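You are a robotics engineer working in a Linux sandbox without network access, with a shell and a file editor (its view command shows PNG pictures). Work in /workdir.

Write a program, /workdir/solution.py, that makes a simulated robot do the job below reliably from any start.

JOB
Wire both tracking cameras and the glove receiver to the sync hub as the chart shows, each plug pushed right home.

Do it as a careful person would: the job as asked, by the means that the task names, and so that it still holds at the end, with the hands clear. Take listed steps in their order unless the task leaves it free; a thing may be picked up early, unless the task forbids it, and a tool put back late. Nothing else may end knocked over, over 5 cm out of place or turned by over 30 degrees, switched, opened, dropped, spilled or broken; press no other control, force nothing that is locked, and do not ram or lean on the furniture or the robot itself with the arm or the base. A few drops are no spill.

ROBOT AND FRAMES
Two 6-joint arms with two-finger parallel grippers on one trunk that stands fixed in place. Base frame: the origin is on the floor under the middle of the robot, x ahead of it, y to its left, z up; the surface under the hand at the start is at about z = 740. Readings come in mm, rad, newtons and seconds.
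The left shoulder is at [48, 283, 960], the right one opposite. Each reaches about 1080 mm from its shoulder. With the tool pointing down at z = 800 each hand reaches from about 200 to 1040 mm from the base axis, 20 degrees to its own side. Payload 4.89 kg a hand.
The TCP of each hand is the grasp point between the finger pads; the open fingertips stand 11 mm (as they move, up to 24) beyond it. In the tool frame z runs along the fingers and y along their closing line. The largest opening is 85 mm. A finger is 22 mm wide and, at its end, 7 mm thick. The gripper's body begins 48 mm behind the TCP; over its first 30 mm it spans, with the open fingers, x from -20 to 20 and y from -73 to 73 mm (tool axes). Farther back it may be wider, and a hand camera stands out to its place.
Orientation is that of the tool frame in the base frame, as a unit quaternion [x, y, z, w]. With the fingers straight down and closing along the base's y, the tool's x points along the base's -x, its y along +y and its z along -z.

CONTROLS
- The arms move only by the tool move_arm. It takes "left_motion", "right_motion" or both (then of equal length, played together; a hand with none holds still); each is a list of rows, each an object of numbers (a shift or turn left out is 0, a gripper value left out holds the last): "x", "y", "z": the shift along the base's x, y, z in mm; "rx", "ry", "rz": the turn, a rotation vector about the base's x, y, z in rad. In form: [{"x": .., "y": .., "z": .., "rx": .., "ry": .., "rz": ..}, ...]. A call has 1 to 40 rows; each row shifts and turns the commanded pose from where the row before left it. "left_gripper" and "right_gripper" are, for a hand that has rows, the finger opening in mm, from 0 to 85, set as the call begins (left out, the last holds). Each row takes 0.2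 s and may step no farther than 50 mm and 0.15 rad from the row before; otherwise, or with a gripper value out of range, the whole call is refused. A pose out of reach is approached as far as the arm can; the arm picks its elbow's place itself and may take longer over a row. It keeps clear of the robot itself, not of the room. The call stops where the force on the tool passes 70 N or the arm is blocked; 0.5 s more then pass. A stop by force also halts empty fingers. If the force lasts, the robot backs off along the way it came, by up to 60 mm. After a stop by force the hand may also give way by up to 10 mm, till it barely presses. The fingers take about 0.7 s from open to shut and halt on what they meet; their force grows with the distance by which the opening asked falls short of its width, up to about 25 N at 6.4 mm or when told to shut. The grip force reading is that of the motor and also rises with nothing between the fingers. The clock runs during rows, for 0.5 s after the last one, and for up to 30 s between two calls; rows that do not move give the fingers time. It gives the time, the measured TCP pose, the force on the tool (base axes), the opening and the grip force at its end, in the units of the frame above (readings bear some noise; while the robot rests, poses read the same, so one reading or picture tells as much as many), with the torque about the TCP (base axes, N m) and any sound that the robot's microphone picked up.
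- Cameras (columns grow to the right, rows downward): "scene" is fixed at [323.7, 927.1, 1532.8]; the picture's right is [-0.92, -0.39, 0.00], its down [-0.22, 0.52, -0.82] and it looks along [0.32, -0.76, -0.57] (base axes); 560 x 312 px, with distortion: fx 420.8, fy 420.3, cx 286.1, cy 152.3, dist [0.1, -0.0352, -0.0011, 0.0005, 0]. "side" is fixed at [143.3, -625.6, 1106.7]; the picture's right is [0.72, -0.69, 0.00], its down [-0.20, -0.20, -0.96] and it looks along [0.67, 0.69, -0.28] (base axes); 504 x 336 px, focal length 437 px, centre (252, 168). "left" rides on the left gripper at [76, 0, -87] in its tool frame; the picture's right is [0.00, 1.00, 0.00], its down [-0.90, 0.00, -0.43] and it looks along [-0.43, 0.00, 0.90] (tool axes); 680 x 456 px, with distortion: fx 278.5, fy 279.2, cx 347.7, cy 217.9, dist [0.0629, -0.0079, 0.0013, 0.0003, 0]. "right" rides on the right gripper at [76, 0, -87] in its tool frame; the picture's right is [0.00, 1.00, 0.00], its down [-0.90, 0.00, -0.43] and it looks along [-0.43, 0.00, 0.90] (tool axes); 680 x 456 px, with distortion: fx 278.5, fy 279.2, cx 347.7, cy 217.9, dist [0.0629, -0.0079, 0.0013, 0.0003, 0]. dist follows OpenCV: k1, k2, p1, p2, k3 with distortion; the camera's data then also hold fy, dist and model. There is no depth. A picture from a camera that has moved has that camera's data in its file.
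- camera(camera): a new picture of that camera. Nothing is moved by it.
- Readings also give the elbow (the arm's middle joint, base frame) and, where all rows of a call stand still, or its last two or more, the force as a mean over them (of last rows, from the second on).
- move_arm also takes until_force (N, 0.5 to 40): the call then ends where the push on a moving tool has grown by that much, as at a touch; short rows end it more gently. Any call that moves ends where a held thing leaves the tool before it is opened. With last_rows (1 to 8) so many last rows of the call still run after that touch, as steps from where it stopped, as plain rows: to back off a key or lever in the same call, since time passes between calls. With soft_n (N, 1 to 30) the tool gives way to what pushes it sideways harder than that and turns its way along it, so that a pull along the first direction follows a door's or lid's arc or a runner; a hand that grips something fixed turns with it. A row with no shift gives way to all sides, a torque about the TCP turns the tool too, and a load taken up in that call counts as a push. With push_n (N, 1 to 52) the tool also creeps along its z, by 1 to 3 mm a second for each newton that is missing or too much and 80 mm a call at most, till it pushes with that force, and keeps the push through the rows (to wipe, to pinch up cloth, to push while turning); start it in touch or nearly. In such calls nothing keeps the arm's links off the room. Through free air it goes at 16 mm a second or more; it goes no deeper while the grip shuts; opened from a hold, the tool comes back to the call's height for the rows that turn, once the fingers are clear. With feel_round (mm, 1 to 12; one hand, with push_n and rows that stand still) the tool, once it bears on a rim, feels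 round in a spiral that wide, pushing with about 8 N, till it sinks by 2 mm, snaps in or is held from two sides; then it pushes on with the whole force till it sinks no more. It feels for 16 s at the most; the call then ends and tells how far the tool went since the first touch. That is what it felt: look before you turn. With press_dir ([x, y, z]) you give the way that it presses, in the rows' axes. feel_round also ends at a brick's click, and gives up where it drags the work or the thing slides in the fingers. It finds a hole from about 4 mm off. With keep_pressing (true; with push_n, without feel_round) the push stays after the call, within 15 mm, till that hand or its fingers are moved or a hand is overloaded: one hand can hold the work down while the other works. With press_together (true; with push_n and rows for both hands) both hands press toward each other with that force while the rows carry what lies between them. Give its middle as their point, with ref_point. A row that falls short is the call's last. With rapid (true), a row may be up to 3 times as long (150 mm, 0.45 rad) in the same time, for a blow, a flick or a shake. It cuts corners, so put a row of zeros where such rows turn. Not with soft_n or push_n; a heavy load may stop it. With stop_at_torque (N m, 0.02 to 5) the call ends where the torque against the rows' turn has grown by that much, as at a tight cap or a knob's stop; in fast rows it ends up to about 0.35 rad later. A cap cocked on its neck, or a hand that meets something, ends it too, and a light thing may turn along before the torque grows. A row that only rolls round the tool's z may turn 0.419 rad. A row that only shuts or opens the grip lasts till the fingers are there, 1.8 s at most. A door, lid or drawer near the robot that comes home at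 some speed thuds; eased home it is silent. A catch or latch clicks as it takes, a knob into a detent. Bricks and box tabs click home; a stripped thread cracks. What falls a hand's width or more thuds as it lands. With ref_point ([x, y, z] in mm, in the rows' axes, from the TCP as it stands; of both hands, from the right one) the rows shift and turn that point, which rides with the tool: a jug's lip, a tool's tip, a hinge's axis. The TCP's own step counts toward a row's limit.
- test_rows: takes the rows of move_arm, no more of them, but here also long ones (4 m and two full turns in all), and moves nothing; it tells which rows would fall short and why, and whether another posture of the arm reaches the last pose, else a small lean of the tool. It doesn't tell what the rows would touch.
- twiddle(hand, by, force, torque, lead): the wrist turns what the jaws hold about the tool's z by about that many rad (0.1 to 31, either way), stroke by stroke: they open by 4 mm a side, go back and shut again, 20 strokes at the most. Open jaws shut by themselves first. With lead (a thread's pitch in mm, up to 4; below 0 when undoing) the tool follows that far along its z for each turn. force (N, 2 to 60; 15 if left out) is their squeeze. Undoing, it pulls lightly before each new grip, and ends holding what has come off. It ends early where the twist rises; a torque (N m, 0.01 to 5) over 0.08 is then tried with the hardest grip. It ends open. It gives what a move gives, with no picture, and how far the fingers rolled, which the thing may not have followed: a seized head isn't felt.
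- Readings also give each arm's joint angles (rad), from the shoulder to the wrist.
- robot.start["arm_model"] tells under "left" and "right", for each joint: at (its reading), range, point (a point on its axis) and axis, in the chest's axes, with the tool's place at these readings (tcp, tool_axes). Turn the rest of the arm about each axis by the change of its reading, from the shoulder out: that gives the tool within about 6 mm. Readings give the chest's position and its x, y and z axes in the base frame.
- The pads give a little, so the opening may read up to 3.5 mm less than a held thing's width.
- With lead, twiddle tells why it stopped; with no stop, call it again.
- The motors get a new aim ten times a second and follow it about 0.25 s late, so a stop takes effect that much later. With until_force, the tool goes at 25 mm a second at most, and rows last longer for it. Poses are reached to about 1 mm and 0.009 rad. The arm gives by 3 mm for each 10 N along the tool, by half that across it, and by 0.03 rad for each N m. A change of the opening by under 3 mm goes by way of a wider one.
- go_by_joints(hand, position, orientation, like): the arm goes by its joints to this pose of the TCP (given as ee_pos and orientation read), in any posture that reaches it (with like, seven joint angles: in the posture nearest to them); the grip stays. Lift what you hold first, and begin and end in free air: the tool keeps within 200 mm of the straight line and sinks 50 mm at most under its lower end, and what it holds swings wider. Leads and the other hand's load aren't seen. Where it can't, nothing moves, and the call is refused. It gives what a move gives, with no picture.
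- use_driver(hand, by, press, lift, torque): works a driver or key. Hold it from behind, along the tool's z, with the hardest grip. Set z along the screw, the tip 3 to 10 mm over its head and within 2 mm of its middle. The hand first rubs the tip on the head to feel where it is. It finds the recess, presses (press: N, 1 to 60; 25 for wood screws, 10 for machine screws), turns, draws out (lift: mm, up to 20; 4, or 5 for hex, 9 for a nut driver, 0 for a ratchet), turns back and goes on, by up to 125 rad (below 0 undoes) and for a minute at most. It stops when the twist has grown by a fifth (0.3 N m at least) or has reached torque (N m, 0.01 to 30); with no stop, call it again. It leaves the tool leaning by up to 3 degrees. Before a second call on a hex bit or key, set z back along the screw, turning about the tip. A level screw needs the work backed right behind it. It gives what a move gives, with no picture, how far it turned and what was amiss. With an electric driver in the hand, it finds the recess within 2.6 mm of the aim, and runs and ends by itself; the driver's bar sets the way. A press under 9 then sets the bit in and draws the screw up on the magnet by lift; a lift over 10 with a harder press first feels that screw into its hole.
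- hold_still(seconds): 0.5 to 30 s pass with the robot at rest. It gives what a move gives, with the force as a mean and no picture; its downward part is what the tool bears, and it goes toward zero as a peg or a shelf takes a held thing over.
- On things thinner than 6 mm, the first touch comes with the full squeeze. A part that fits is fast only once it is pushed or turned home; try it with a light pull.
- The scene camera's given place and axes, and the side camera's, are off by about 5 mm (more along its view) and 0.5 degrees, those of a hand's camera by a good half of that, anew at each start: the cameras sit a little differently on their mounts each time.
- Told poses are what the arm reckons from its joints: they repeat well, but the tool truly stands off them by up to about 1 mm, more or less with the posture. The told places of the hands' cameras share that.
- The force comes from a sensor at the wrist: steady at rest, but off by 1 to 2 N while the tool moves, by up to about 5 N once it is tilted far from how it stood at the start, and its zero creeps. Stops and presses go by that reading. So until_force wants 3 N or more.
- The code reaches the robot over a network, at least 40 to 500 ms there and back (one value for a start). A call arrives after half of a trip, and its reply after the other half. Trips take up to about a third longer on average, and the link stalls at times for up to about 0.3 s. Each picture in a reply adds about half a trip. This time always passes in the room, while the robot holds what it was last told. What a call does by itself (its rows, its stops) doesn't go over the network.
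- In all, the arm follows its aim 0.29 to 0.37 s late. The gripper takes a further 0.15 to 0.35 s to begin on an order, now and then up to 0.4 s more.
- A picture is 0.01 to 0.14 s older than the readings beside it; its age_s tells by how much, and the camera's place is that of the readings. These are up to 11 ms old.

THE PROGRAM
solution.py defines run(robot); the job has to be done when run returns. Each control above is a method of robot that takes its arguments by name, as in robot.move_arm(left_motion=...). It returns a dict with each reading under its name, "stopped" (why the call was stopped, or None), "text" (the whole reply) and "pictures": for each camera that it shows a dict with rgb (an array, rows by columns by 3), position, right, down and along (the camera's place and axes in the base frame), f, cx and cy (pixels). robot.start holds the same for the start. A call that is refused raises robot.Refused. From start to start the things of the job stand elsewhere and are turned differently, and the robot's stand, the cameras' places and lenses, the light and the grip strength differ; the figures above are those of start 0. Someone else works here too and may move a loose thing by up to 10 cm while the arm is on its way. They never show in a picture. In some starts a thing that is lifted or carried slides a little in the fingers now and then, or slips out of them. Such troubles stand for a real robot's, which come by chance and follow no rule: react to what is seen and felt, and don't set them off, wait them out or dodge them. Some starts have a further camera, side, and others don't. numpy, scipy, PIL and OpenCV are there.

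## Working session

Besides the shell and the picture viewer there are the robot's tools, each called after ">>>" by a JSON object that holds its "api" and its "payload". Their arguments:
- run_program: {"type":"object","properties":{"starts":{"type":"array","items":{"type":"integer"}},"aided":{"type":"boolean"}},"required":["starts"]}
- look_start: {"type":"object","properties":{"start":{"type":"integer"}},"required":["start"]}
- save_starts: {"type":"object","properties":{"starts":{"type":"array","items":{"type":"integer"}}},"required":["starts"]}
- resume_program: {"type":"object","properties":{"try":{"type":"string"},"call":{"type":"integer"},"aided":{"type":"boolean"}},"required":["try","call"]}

Start 0 reads:
t: 0.0
left_ee_pos: [575.2, 240.0, 1104.0]
left_orientation: [0.0, 1.0, 0.0, 0.0]
left_wrist_force: [0.0, 0.0, 0.0]
left_ft_torque: [0.0, 0.0, 0.0]
left_gripper_width: 85.1
left_grip_force: 0.2
left_joint angles: [0.089, 0.091, 0.0, 1.574, 1.667, 1.571, 0.087]
left_elbow: [98.1, 410.2, 1383.0]
right_ee_pos: [671.1, -349.2, 1004.9]
right_orientation: [0.0, 1.0, 0.0, 0.0]
right_wrist_force: [0.0, 0.0, 0.0]
right_ft_torque: [0.0, 0.0, 0.0]
right_gripper_width: 85.1
right_grip_force: 0.1
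right_joint angles: [-0.105, 0.302, 0.0, 1.576, 1.878, 1.571, -0.105]
right_elbow: [187.1, -425.8, 1366.0]
chest position: [-0.1, -0.1, 960.0]
chest axes: [[1.0, 0.0, 0.0], [0.0, 1.0, 0.0], [0.0, 0.0, 1.0]]
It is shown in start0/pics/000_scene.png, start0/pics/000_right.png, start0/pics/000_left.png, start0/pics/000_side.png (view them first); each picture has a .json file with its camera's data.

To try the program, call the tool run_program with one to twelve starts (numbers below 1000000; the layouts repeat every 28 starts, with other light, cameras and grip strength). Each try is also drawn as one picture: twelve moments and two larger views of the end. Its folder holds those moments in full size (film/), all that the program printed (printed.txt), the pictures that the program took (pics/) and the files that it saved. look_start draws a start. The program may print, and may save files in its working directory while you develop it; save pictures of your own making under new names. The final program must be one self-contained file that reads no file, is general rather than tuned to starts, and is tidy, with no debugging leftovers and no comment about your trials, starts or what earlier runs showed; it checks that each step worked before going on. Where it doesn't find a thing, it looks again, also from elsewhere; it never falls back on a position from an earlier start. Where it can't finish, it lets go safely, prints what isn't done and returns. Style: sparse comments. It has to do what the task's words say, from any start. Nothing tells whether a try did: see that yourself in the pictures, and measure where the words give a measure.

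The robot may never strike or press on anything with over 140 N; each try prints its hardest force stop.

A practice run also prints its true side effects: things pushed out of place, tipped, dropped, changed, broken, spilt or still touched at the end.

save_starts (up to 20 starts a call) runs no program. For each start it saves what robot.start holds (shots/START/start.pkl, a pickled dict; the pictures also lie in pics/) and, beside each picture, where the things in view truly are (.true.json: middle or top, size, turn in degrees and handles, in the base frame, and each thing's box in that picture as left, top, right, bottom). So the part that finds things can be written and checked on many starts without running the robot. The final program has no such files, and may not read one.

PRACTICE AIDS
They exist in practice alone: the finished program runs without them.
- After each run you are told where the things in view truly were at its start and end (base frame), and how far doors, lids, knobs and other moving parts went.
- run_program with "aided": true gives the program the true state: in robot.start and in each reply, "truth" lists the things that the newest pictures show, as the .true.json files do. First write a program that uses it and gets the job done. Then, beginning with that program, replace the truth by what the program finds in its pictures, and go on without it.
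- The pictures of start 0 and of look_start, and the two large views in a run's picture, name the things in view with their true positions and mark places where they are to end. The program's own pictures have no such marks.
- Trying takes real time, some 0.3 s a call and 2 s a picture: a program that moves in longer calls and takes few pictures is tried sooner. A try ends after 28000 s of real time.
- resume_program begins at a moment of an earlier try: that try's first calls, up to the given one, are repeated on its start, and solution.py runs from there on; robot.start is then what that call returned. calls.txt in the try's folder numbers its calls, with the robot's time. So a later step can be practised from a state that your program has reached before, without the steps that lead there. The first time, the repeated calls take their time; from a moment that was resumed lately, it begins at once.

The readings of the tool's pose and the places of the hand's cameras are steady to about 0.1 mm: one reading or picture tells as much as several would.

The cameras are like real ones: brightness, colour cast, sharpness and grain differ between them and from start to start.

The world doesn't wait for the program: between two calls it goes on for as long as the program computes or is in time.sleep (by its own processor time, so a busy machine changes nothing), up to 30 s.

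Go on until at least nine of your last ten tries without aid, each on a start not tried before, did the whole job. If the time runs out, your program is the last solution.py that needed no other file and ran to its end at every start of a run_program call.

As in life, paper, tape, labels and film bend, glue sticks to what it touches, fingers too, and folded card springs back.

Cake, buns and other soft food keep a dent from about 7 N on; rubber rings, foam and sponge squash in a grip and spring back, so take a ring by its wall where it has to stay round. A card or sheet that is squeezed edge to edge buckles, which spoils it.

```bash
cd /workdir; ls -laR . | head -50; cat start0/pics/*.json; nproc; free -g; python3 -c "import cv2, scipy, numpy; print(cv2.__version__, scipy.__version__, numpy.__version__)"
```

```text
.:
total 16
drwxr-xr-x  4 agent agent 4096 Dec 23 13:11 .
drwxr-xr-x 22 root  root  4096 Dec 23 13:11 ..
drwxr-xr-x  2 agent agent 4096 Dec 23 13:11 pics
drwxr-xr-x  3 agent agent 4096 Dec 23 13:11 start0

./pics:
total 8
drwxr-xr-x 2 agent agent 4096 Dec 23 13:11 .
drwxr-xr-x 4 agent agent 4096 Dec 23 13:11 ..

./start0:
total 12
drwxr-xr-x 3 agent agent 4096 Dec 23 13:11 .
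drwxr-xr-x 4 agent agent 4096 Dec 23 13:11 ..
drwxr-xr-x 2 agent agent 4096 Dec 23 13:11 pics

./start0/pics:
total 1316
drwxr-xr-x 2 agent agent   4096 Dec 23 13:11 .
drwxr-xr-x 3 agent agent   4096 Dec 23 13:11 ..
-rw-r--r-- 1 agent agent    270 Jan  1  1970 000_left.json
-rw-r--r-- 1 agent agent 377821 Jan  1  1970 000_left.png
-rw-r--r-- 1 agent agent    265 Jan  1  1970 000_right.json
-rw-r--r-- 1 agent agent 401550 Jan  1  1970 000_right.png
-rw-r--r-- 1 agent agent    271 Jan  1  1970 000_scene.json
-rw-r--r-- 1 agent agent 258499 Jan  1  1970 000_scene.png
-rw-r--r-- 1 agent agent    196 Jan  1  1970 000_side.json
-rw-r--r-- 1 agent agent 273722 Jan  1  1970 000_side.png
{"position": [498.9, 239.9, 1190.6], "right": [0.0008, 1.0, 0.0007], "down": [0.9024, -0.001, 0.4307], "along": [0.4307, 0.0003, -0.9024], "f": 278.5, "cx": 347.7, "cy": 217.9, "fy": 279.2, "dist": [0.0629, -0.0079, 0.0013, 0.0003, 0], "model": "radial", "age_s": 0.022}{"position": [594.3, -349.2, 1091.8], "right": [0.0001, 1.0, 0.0001], "down": [0.9029, -0.0002, 0.43], "along": [0.43, 0.0, -0.9029], "f": 278.5, "cx": 347.7, "cy": 217.9, "fy": 279.2, "dist": [0.0629, -0.0079, 0.0013, 0.0003, 0], "model": "radial", "age_s": 0.022}{"position": [323.7, 927.1, 1532.8], "right": [-0.9228, -0.3854, 0.0], "down": [-0.2192, 0.5248, -0.8226], "along": [0.317, -0.759, -0.5687], "f": 420.8, "cx": 286.1, "cy": 152.3, "fy": 420.3, "dist": [0.1, -0.0352, -0.0011, 0.0005, 0], "model": "radial", "age_s": 0.018}{"position": [143.3, -625.6, 1106.7], "right": [0.7193, -0.6947, 0.0], "down": [-0.196, -0.2029, -0.9594], "along": [0.6664, 0.6901, -0.2821], "f": 436.8, "cx": 252.0, "cy": 168.0, "age_s": 0.024}2
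               total        used        free      shared  buff/cache   available
Mem:               3           0           3           0           0           3
Swap:              0           0           0
4.12.0 1.16.1 2.3.5
```

View /workdir/start0/pics/000_scene.png

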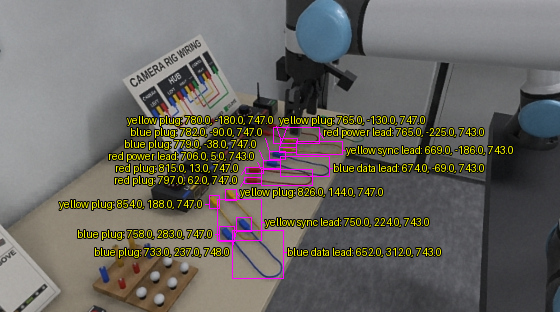

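View /workdir/start0/pics/000_right.png

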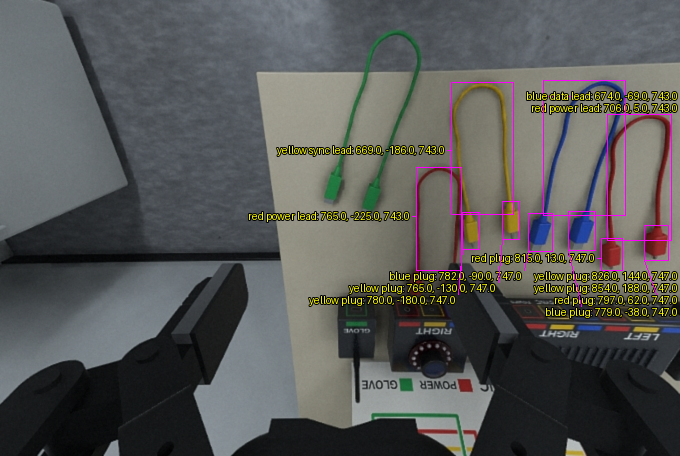

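View /workdir/start0/pics/000_left.png

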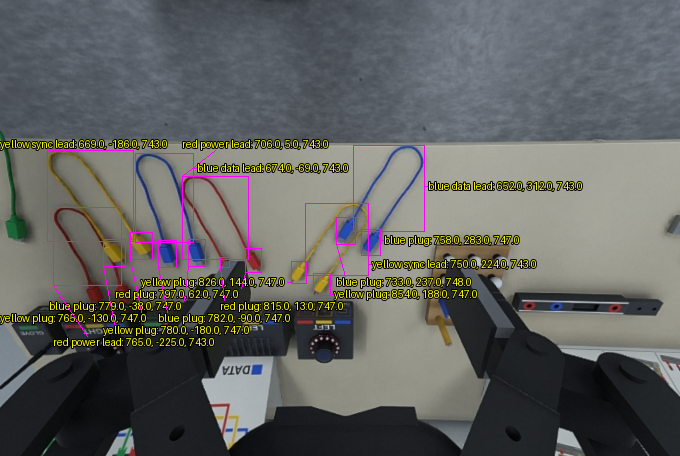

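View /workdir/start0/pics/000_side.png

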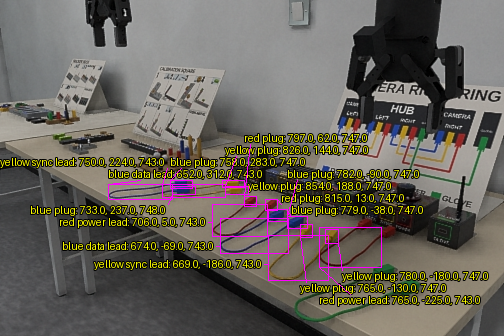

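>>> {"api": "save_starts", "payload": {"starts": [0,1,2,3,4,5,6,7,8,9,10,11,12,13]}}

```text
shots/0: start.pkl, pics/000_scene.true.json, pics/000_right.true.json, pics/000_left.true.json, pics/000_side.true.json
shots/1: start.pkl, pics/000_scene.true.json, pics/000_right.true.json, pics/000_left.true.json, pics/000_side.true.json
shots/2: start.pkl, pics/000_scene.true.json, pics/000_right.true.json, pics/000_left.true.json, pics/000_side.true.json
shots/3: start.pkl, pics/000_scene.true.json, pics/000_right.true.json, pics/000_left.true.json, pics/000_side.true.json
shots/4: start.pkl, pics/000_scene.true.json, pics/000_right.true.json, pics/000_left.true.json, pics/000_side.true.json
shots/5: start.pkl, pics/000_scene.true.json, pics/000_right.true.json, pics/000_left.true.json, pics/000_side.true.json
shots/6: start.pkl, pics/000_scene.true.json, pics/000_right.true.json, pics/000_left.true.json, pics/000_side.true.json
shots/7: start.pkl, pics/000_scene.true.json, pics/000_right.true.json, pics/000_left.true.json, pics/000_side.true.json
shots/8: start.pkl, pics/000_scene.true.json, pics/000_right.true.json, pics/000_left.true.json, pics/000_side.true.json
shots/9: start.pkl, pics/000_scene.true.json, pics/000_right.true.json, pics/000_left.true.json, pics/000_side.true.json
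shots/10: start.pkl, pics/000_scene.true.json, pics/000_right.true.json, pics/000_left.true.json, pics/000_side.true.json
shots/11: start.pkl, pics/000_scene.true.json, pics/000_right.true.json, pics/000_left.true.json, pics/000_side.true.json
shots/12: start.pkl, pics/000_scene.true.json, pics/000_right.true.json, pics/000_left.true.json, pics/000_side.true.json
shots/13: start.pkl, pics/000_scene.true.json, pics/000_right.true.json, pics/000_left.true.json, pics/000_side.true.json
```

>>> {"api": "save_starts", "payload": {"starts": [14,15,16,17,18,19,20,21,22,23,24,25,26,27]}}

```text
shots/14: start.pkl, pics/000_scene.true.json, pics/000_right.true.json, pics/000_left.true.json, pics/000_side.true.json
shots/15: start.pkl, pics/000_scene.true.json, pics/000_right.true.json, pics/000_left.true.json, pics/000_side.true.json
shots/16: start.pkl, pics/000_scene.true.json, pics/000_right.true.json, pics/000_left.true.json, pics/000_side.true.json
shots/17: start.pkl, pics/000_scene.true.json, pics/000_right.true.json, pics/000_left.true.json, pics/000_side.true.json
shots/18: start.pkl, pics/000_scene.true.json, pics/000_right.true.json, pics/000_left.true.json, pics/000_side.true.json
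shots/19: start.pkl, pics/000_scene.true.json, pics/000_right.true.json, pics/000_left.true.json, pics/000_side.true.json
shots/20: start.pkl, pics/000_scene.true.json, pics/000_right.true.json, pics/000_left.true.json, pics/000_side.true.json
shots/21: start.pkl, pics/000_scene.true.json, pics/000_right.true.json, pics/000_left.true.json, pics/000_side.true.json
shots/22: start.pkl, pics/000_scene.true.json, pics/000_right.true.json, pics/000_left.true.json, pics/000_side.true.json
shots/23: start.pkl, pics/000_scene.true.json, pics/000_right.true.json, pics/000_left.true.json, pics/000_side.true.json
shots/24: start.pkl, pics/000_scene.true.json, pics/000_right.true.json, pics/000_left.true.json, pics/000_side.true.json
shots/25: start.pkl, pics/000_scene.true.json, pics/000_right.true.json, pics/000_left.true.json, pics/000_side.true.json
shots/26: start.pkl, pics/000_scene.true.json, pics/000_right.true.json, pics/000_left.true.json, pics/000_side.true.json
shots/27: start.pkl, pics/000_scene.true.json, pics/000_right.true.json, pics/000_left.true.json, pics/000_side.true.json
```

```bash
cd /workdir; ls shots/0 shots/0/pics; cat shots/0/pics/000_scene.true.json; python3 -c "
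import pickle
s=pickle.load(open('shots/0/start.pkl','rb'))
for k,v in s.items():
    if k=='pictures':
        for c,p in v.items(): print(c,{a:(b if a!='rgb' else b.shape) for a,b in p.items()})
    else: print(k,v)
"
```

```text
shots/0:
pics
start.pkl

shots/0/pics:
000_left.json
000_left.png
000_left.true.json
000_right.json
000_right.png
000_right.true.json
000_scene.json
000_scene.png
000_scene.true.json
000_side.json
000_side.png
000_side.true.json
{"time_s": 0.0, "things": [{"name": "blue data lead", "centre": [652.0, 312.0, 743.0], "corners": [[608.0, 360.0, 742.0], [587.0, 330.0, 742.0], [710.0, 250.0, 748.0], [736.0, 295.0, 747.0]], "top_z": 748.0, "box": [232, 230, 283, 278]}, {"name": "blue plug", "centre": [758.0, 283.0, 747.0], "size": [15.0, 15.0, 56.0], "yaw": -119.0, "tilt": 90, "foot_top_z": [740.0, 755.0], "box": [219, 226, 234, 241]}, {"name": "blue plug", "centre": [733.0, 237.0, 748.0], "size": [15.0, 15.0, 56.0], "yaw": -119.0, "tilt": 89, "foot_top_z": [740.0, 756.0], "box": [236, 217, 251, 231]}, {"name": "yellow sync lead", "centre": [750.0, 224.0, 743.0], "corners": [[708.0, 275.0, 742.0], [686.0, 245.0, 742.0], [804.0, 158.0, 747.0], [832.0, 202.0, 747.0]], "top_z": 747.0, "box": [217, 199, 261, 240]}, {"name": "yellow plug", "centre": [854.0, 188.0, 747.0], "size": [15.0, 15.0, 57.0], "yaw": -123.0, "tilt": 90, "foot_top_z": [740.0, 755.0], "box": [209, 195, 219, 208]}, {"name": "yellow plug", "centre": [826.0, 144.0, 747.0], "size": [15.0, 15.0, 57.0], "yaw": -123.0, "tilt": 90, "foot_top_z": [740.0, 755.0], "box": [225, 189, 236, 200]}, {"name": "red power lead", "centre": [706.0, 5.0, 743.0], "corners": [[774.0, 54.0, 747.0], [640.0, 4.0, 742.0], [650.0, -32.0, 742.0], [792.0, 5.0, 747.0]], "top_z": 747.0, "box": [261, 169, 312, 185]},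 {"name": "red plug", "centre": [797.0, 62.0, 747.0], "size": [15.0, 15.0, 52.0], "yaw": -71.0, "tilt": 90, "foot_top_z": [740.0, 755.0], "box": [244, 177, 261, 183]}, {"name": "red plug", "centre": [815.0, 13.0, 747.0], "size": [15.0, 15.0, 52.0], "yaw": -71.0, "tilt": 90, "foot_top_z": [740.0, 755.0], "box": [245, 167, 263, 173]}, {"name": "blue data lead", "centre": [674.0, -69.0, 743.0], "corners": [[753.0, -39.0, 747.0], [611.0, -53.0, 742.0], [609.0, -90.0, 742.0], [756.0, -91.0, 747.0]], "top_z": 747.0, "box": [280, 156, 329, 176]}, {"name": "blue plug", "centre": [779.0, -38.0, 747.0], "size": [15.0, 15.0, 56.0], "yaw": -86.0, "tilt": 90, "foot_top_z": [740.0, 755.0], "box": [263, 160, 280, 168]}, {"name": "blue plug", "centre": [782.0, -90.0, 747.0], "size": [15.0, 15.0, 56.0], "yaw": -88.0, "tilt": 90, "foot_top_z": [740.0, 755.0], "box": [269, 151, 285, 159]}, {"name": "yellow sync lead", "centre": [669.0, -186.0, 743.0], "corners": [[739.0, -138.0, 747.0], [604.0, -185.0, 742.0], [616.0, -223.0, 742.0], [754.0, -188.0, 747.0]], "top_z": 747.0, "box": [296, 141, 342, 154]}, {"name": "yellow plug", "centre": [765.0, -130.0, 747.0], "size": [15.0, 15.0, 57.0], "yaw": -73.0, "tilt": 90, "foot_top_z": [740.0, 755.0], "box": [279, 147, 296, 152]}, {"name": "yellow plug", "centre": [780.0, -180.0, 747.0], "size": [15.0, 15.0, 57.0], "yaw": -73.0, "tilt": 90, "foot_top_z": [740.0, 755.0], "box": [280, 138, 297, 143]}, {"name": "red power lead", "centre": [765.0, -225.0, 743.0], "corners": [[846.0, -194.0, 747.0], [700.0, -214.0, 742.0], [703.0, -251.0, 742.0], [846.0, -246.0, 747.0]], "top_z": 747.0, "box": [273, 127, 319, 143]}]}stopped None
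text t: 0.0
left_ee_pos: [575.2, 240.0, 1104.0]
left_orientation: [0.0, 1.0, 0.0, 0.0]
left_wrist_force: [0.0, 0.0, 0.0]
left_ft_torque: [0.0, 0.0, 0.0]
left_gripper_width: 85.1
left_grip_force: 0.2
left_joint angles: [0.089, 0.091, 0.0, 1.574, 1.667, 1.571, 0.087]
left_elbow: [98.1, 410.2, 1383.0]
right_ee_pos: [671.1, -349.2, 1004.9]
right_orientation: [0.0, 1.0, 0.0, 0.0]
right_wrist_force: [0.0, 0.0, 0.0]
right_ft_torque: [0.0, 0.0, 0.0]
right_gripper_width: 85.1
right_grip_force: 0.1
right_joint angles: [-0.105, 0.302, 0.0, 1.576, 1.878, 1.571, -0.105]
right_elbow: [187.1, -425.8, 1366.0]
chest position: [-0.1, -0.1, 960.0]
chest axes: [[1.0, 0.0, 0.0], [0.0, 1.0, 0.0], [0.0, 0.0, 1.0]]
t 0.0
left_ee_pos [575.2, 240.0, 1104.0]
left_orientation [0.0, 1.0, 0.0, 0.0]
left_wrist_force [0.0, 0.0, 0.0]
left_ft_torque [0.0, 0.0, 0.0]
left_gripper_width 85.1
left_grip_force 0.2
left_joint angles [0.089, 0.091, 0.0, 1.574, 1.667, 1.571, 0.087]
left_elbow [98.1, 410.2, 1383.0]
right_ee_pos [671.1, -349.2, 1004.9]
right_orientation [0.0, 1.0, 0.0, 0.0]
right_wrist_force [0.0, 0.0, 0.0]
right_ft_torque [0.0, 0.0, 0.0]
right_gripper_width 85.1
right_grip_force 0.1
right_joint angles [-0.105, 0.302, 0.0, 1.576, 1.878, 1.571, -0.105]
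right_elbow [187.1, -425.8, 1366.0]
chest position [-0.1, -0.1, 960.0]
chest axes [[1.0, 0.0, 0.0], [0.0, 1.0, 0.0], [0.0, 0.0, 1.0]]
scene {'position': array([ 323.7,  927.1, 1532.8]), 'right': array([-0.9228, -0.3854,  0.    ]), 'down': array([-0.2192,  0.5248, -0.8226]), 'along': array([ 0.317 , -0.759 , -0.5687]), 'f': 420.8, 'cx': 286.1, 'cy': 152.3, 'fy': 420.3, 'dist': array([ 0.1   , -0.0352, -0.0011,  0.0005,  0.    ]), 'model': 'radial', 'age_s': 0.018, 'rgb': (312, 560, 3)}
right {'position': array([ 594.3, -349.2, 1091.8]), 'right': array([1.e-04, 1.e+00, 1.e-04]), 'down': array([ 9.029e-01, -2.000e-04,  4.300e-01]), 'along': array([ 0.43  ,  0.    , -0.9029]), 'f': 278.5, 'cx': 347.7, 'cy': 217.9, 'fy': 279.2, 'dist': array([ 0.0629, -0.0079,  0.0013,  0.0003,  0.    ]), 'model': 'radial', 'age_s': 0.022, 'rgb': (456, 680, 3)}
left {'position': array([ 498.9,  239.9, 1190.6]), 'right': array([8.e-04, 1.e+00, 7.e-04]), 'down': array([ 0.9024, -0.001 ,  0.4307]), 'along': array([ 4.307e-01,  3.000e-04, -9.024e-01]), 'f': 278.5, 'cx': 347.7, 'cy': 217.9, 'fy': 279.2, 'dist': array([ 0.0629, -0.0079,  0.0013,  0.0003,  0.    ]), 'model': 'radial', 'age_s': 0.022, 'rgb': (456, 680, 3)}
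side {'position': array([ 143.3, -625.6, 1106.7]), 'right': array([ 0.7193, -0.6947,  0.    ]), 'down': array([-0.196 , -0.2029, -0.9594]), 'along': array([ 0.6664,  0.6901, -0.2821]), 'f': 436.8, 'cx': 252.0, 'cy': 168.0, 'age_s': 0.024, 'rgb': (336, 504, 3)}
arm_model {'left': {'at': [0.08831, 0.09111, 0.0, 1.57464, 1.66644, 1.57097, 0.08762], 'range': [[-2.96706, 2.96706], [-1.65806, 1.95477], [0.0, 0.0], [0.03491, 2.86234], [-1.15192, 4.76475], [-2.96706, 2.96706], [-3.05433, 3.05433]], 'point': [[60.0, 420.0, 0.0], [47.8, 282.5, 0.0], [47.8, 282.5, 0.0], [97.9, 409.6, 423.2], [486.6, 375.2, 386.1], [475.4, 248.7, 386.1], [575.1, 239.9, 286.2]], 'axis': [[0.0, 0.0, -1.0], [0.0881, 0.9961, 0.0], [0.0, 0.0, 0.0], [0.0881, 0.9961, 0.0], [-0.0881, -0.9961, 0.0], [0.9961, -0.0881, 0.0008], [-0.0008, -0.0002, 1.0]], 'slides': [False, False, False, False, False, False, False], 'tcp': [575.2, 240.0, 144.1], 'tool_axes': [[-1.0, 0.0006, -0.0008], [0.0006, 1.0, 0.0002], [0.0008, 0.0002, -1.0]]}, 'right': {'at': [-0.1042, 0.30281, 0.0, 1.57568, 1.8785, 1.5708, -0.1042], 'range': [[-2.96706, 2.96706], [-1.65806, 1.95477], [0.0, 0.0], [0.03491, 2.86234], [-1.15192, 4.76475], [-2.96706, 2.96706], [-3.05433, 3.05433]], 'point': [[60.0, -420.0, 0.0], [74.4, -282.8, 0.0], [74.4, -282.8, 0.0], [186.8, -426.2, 405.7], [558.3, -465.1, 286.9], [571.5, -338.8, 286.9], [671.0, -349.2, 186.9]], 'axis': [[0.0, 0.0, 1.0], [0.104, 0.9946, 0.0], [0.0, 0.0, 0.0], [0.104, 0.9946, 0.0], [-0.104, -0.9946, 0.0], [-0.9946, 0.104, 0.0], [0.0, 0.0, -1.0]], 'slides': [False, False, False, False, False, False, False], 'tcp': [671.0, -349.2, 44.9], 'tool_axes': [[-1.0, 0.0, 0.0], [0.0, 1.0, 0.0], [0.0, 0.0, -1.0]]}}
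```

```bash
cd /workdir; mkdir -p v; cat > up.py <<'E'
import sys,cv2
f=sys.argv[1]; s=float(sys.argv[2]); im=cv2.imread(f)
if len(sys.argv)>4:
    x0,y0,x1,y1=map(int,sys.argv[4:8]); im=im[y0:y1,x0:x1]
im=cv2.resize(im,None,fx=s,fy=s,interpolation=cv2.INTER_CUBIC)
if len(sys.argv)>8:
    im=(255*(im/255.)**float(sys.argv[8])).astype('uint8')
cv2.imwrite(sys.argv[3],im)
E
python3 up.py shots/0/pics/000_side.png 3 v/a.png; python3 up.py shots/0/pics/000_scene.png 3 v/b.png;  python3 up.py shots/0/pics/000_right.png 2.3 v/c.png
python3 - <<'E'
import json,glob,collections
n=collections.Counter()
for f in glob.glob('shots/*/pics/*.true.json'):
    for t in json.load(open(f))['things']: n[t['name'],str(t.get('size'))]+=1
print(n)
E
```

```text
Counter({('blue plug', '[15.0, 15.0, 56.0]'): 448, ('yellow plug', '[15.0, 15.0, 57.0]'): 448, ('blue data lead', 'None'): 224, ('yellow sync lead', 'None'): 224, ('red power lead', 'None'): 224, ('red plug', '[15.0, 15.0, 52.0]'): 224})
```

View /workdir/v/a.png

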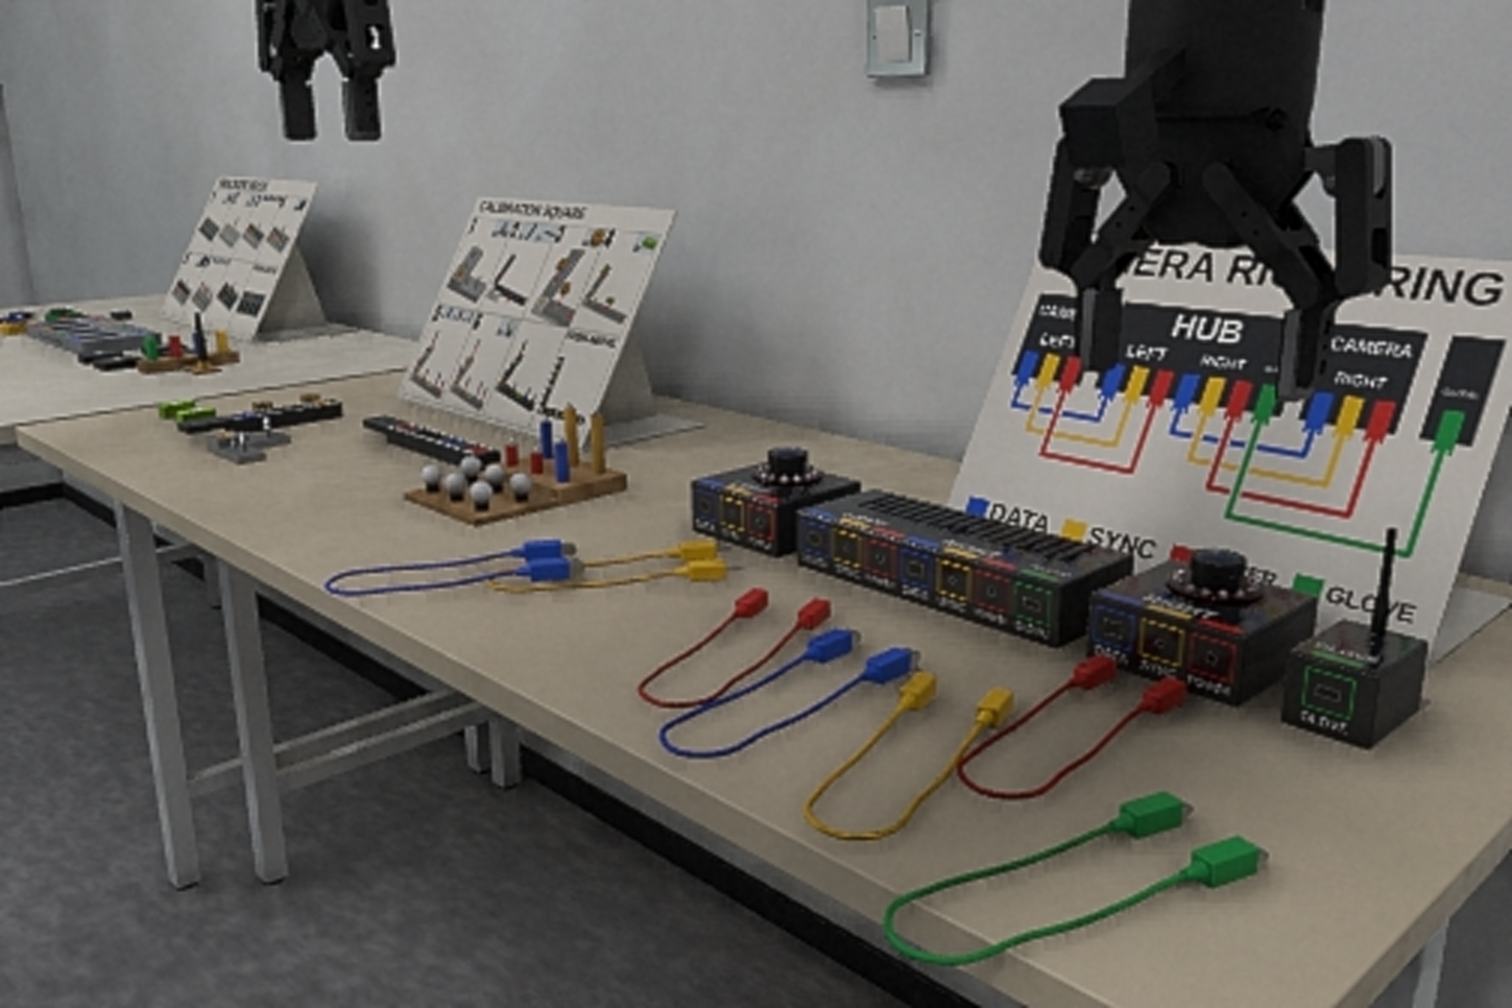

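View /workdir/v/b.png

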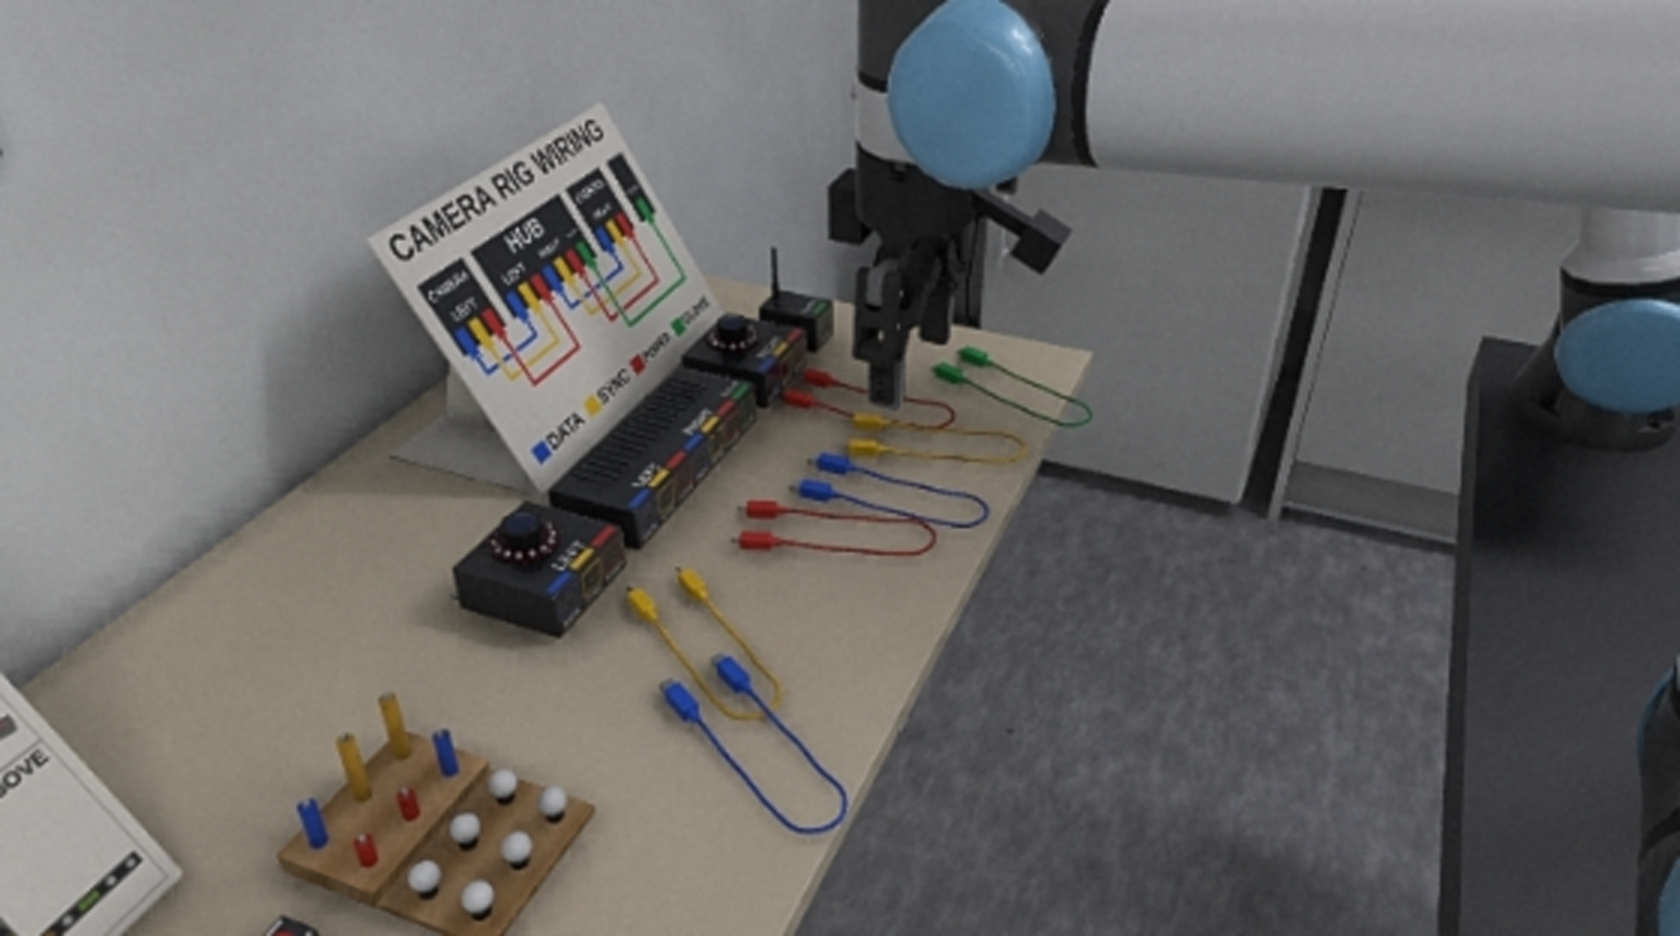

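View /workdir/v/c.png

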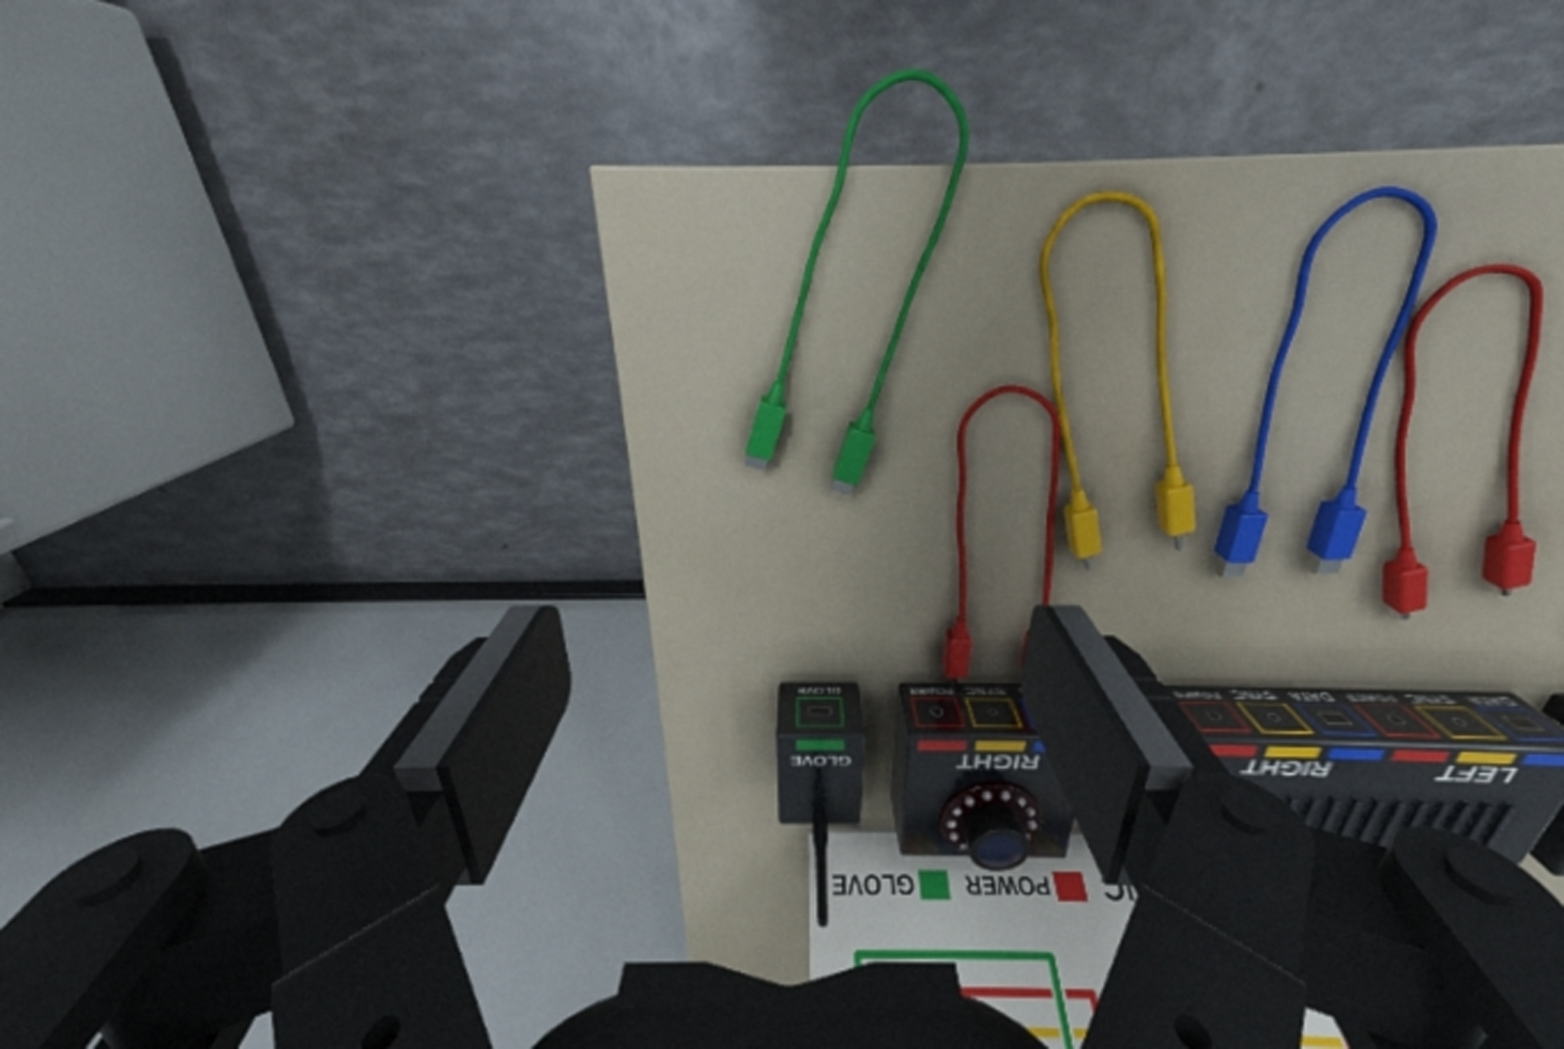

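```bash
cd /workdir; python3 - <<'E'
import cv2,numpy as np
for name,rng in (('a',range(0,12)),('b',range(12,28))):
    ims=[]
    for s in rng:
        im=cv2.imread(f'shots/{s}/pics/000_side.png'); im=cv2.resize(im,(504,336))
        cv2.putText(im,str(s),(5,25),0,0.8,(0,255,255),2); ims.append(im)
    rows=[np.hstack(ims[i:i+4]) for i in range(0,len(ims),4)]
    cv2.imwrite(f'v/{name}.png',np.vstack(rows))
import pickle
for s in range(28):
    d=pickle.load(open(f'shots/{s}/start.pkl','rb'))
    print(s,d['left_ee_pos'],d['right_ee_pos'],d['chest position'],[(c,p['rgb'].shape[:2],p['f']) for c,p in d['pictures'].items()])
E
```

```text
0 [575.2, 240.0, 1104.0] [671.1, -349.2, 1004.9] [-0.1, -0.1, 960.0] [('scene', (312, 560), 420.8), ('right', (456, 680), 278.5), ('left', (456, 680), 278.5), ('side', (336, 504), 436.8)]
1 [618.5, 312.4, 1090.6] [694.1, -254.1, 1023.9] [0.0, 0.0, 959.9] [('scene', (312, 560), 419.7), ('right', (456, 680), 278.5), ('left', (456, 680), 278.5), ('side', (336, 504), 412.6)]
2 [624.5, 250.0, 1048.4] [699.4, -345.8, 996.9] [0.0, -0.0, 960.0] [('scene', (312, 560), 420.8), ('right', (456, 680), 278.5), ('left', (456, 680), 278.5), ('side', (336, 504), 461.6)]
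3 [530.1, 182.6, 1017.7] [578.4, -323.9, 1022.8] [-0.1, -0.0, 960.0] [('scene', (312, 560), 420.8), ('right', (456, 680), 278.5), ('left', (456, 680), 278.5), ('side', (336, 504), 446.7)]
4 [650.6, 300.9, 1031.9] [532.2, -175.4, 1022.7] [-0.2, 0.1, 960.0] [('scene', (312, 560), 420.8), ('right', (456, 680), 278.5), ('left', (456, 680), 278.5), ('side', (336, 504), 431.2)]
5 [690.5, 323.8, 1013.2] [529.6, -183.4, 1083.7] [-0.0, -0.2, 960.0] [('scene', (312, 560), 420.8), ('right', (456, 680), 278.5), ('left', (456, 680), 278.5), ('side', (336, 504), 408.3)]
6 [539.7, 151.9, 1066.2] [568.5, -365.6, 1051.1] [0.1, -0.0, 960.0] [('scene', (312, 560), 419.2), ('right', (456, 680), 278.5), ('left', (456, 680), 278.5), ('side', (336, 504), 417.8)]
7 [621.8, 203.0, 1064.7] [519.4, -210.1, 1018.6] [-0.1, -0.0, 960.0] [('scene', (312, 560), 420.8), ('right', (456, 680), 278.5), ('left', (456, 680), 278.5), ('side', (336, 504), 402.9)]
8 [634.2, 248.1, 1035.8] [642.4, -251.4, 1060.0] [0.1, -0.1, 959.8] [('scene', (312, 560), 331.7), ('right', (456, 680), 278.5), ('left', (456, 680), 278.5), ('side', (336, 504), 461.6)]
9 [614.6, 299.5, 1009.3] [525.2, -196.5, 1047.0] [-0.1, -0.1, 959.8] [('scene', (312, 560), 331.5), ('right', (456, 680), 278.5), ('left', (456, 680), 278.5), ('side', (336, 504), 461.6)]
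10 [560.1, 242.6, 997.1] [611.5, -229.5, 1091.2] [-0.1, -0.1, 960.1] [('scene', (312, 560), 420.8), ('right', (456, 680), 278.5), ('left', (456, 680), 278.5), ('side', (336, 504), 450.5)]
11 [615.2, 296.2, 1083.0] [543.3, -136.8, 1101.4] [-0.0, -0.0, 959.9] [('scene', (312, 560), 394.3), ('right', (456, 680), 278.5), ('left', (456, 680), 278.5), ('side', (336, 504), 446.5)]
12 [524.6, 197.2, 997.0] [580.7, -238.8, 1066.9] [0.0, 0.1, 960.0] [('scene', (312, 560), 325.8), ('right', (456, 680), 278.5), ('left', (456, 680), 278.5), ('side', (336, 504), 461.6)]
13 [618.6, 261.4, 1091.5] [584.8, -208.7, 1046.1] [0.1, 0.1, 960.0] [('scene', (312, 560), 420.8), ('right', (456, 680), 278.5), ('left', (456, 680), 278.5), ('side', (336, 504), 461.6)]
14 [537.8, 158.1, 1078.7] [658.4, -288.1, 1092.5] [-0.1, 0.1, 960.2] [('scene', (312, 560), 420.8), ('right', (456, 680), 278.5), ('left', (456, 680), 278.5), ('side', (336, 504), 375.7)]
15 [542.7, 242.5, 1024.1] [702.7, -317.7, 1045.2] [0.1, 0.2, 960.0] [('scene', (312, 560), 418.2), ('right', (456, 680), 278.5), ('left', (456, 680), 278.5), ('side', (336, 504), 461.6)]
16 [672.6, 210.5, 1008.1] [571.5, -179.1, 1046.1] [-0.2, 0.0, 960.1] [('scene', (312, 560), 420.8), ('right', (456, 680), 278.5), ('left', (456, 680), 278.5), ('side', (336, 504), 461.6)]
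17 [653.2, 307.0, 1085.9] [572.2, -285.0, 1066.6] [-0.0, -0.1, 960.0] [('scene', (312, 560), 420.8), ('right', (456, 680), 278.5), ('left', (456, 680), 278.5), ('side', (336, 504), 451.4)]
18 [678.4, 419.7, 1010.0] [637.2, -249.8, 1076.8] [-0.1, -0.0, 960.0] [('scene', (312, 560), 420.8), ('right', (456, 680), 278.5), ('left', (456, 680), 278.5), ('side', (336, 504), 461.6)]
19 [581.9, 278.8, 1089.2] [648.6, -274.6, 1102.6] [-0.0, -0.0, 960.0] [('scene', (312, 560), 420.8), ('right', (456, 680), 278.5), ('left', (456, 680), 278.5), ('side', (336, 504), 461.6)]
20 [660.6, 454.6, 1047.3] [668.7, -233.0, 1005.8] [-0.2, 0.1, 960.1] [('scene', (312, 560), 420.8), ('right', (456, 680), 278.5), ('left', (456, 680), 278.5), ('side', (336, 504), 454.0)]
21 [673.1, 335.9, 1032.4] [566.6, -182.5, 1060.8] [-0.0, 0.2, 960.0] [('scene', (312, 560), 420.8), ('right', (456, 680), 278.5), ('left', (456, 680), 278.5), ('side', (336, 504), 461.6)]
22 [604.6, 212.5, 1079.7] [531.6, -175.1, 1019.6] [-0.1, -0.2, 959.8] [('scene', (312, 560), 420.8), ('right', (456, 680), 278.5), ('left', (456, 680), 278.5), ('side', (336, 504), 461.6)]
23 [682.4, 248.0, 1036.9] [517.3, -214.4, 1105.6] [-0.0, 0.1, 960.0] [('scene', (312, 560), 412.7), ('right', (456, 680), 278.5), ('left', (456, 680), 278.5), ('side', (336, 504), 447.5)]
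24 [658.8, 253.0, 1004.6] [533.1, -172.8, 1081.2] [0.0, -0.0, 960.0] [('scene', (312, 560), 332.0), ('right', (456, 680), 278.5), ('left', (456, 680), 278.5), ('side', (336, 504), 452.9)]
25 [641.3, 377.0, 1092.1] [595.7, -176.3, 1063.1] [-0.0, -0.1, 960.1] [('scene', (312, 560), 417.6), ('right', (456, 680), 278.5), ('left', (456, 680), 278.5), ('side', (336, 504), 436.0)]
26 [578.8, 284.7, 1053.1] [560.9, -206.5, 1090.1] [0.0, 0.0, 960.0] [('scene', (312, 560), 420.8), ('right', (456, 680), 278.5), ('left', (456, 680), 278.5), ('side', (336, 504), 461.6)]
27 [576.1, 200.4, 1089.9] [557.8, -256.6, 1056.0] [0.2, -0.1, 960.1] [('scene', (312, 560), 408.5), ('right', (456, 680), 278.5), ('left', (456, 680), 278.5), ('side', (336, 504), 460.6)]
```

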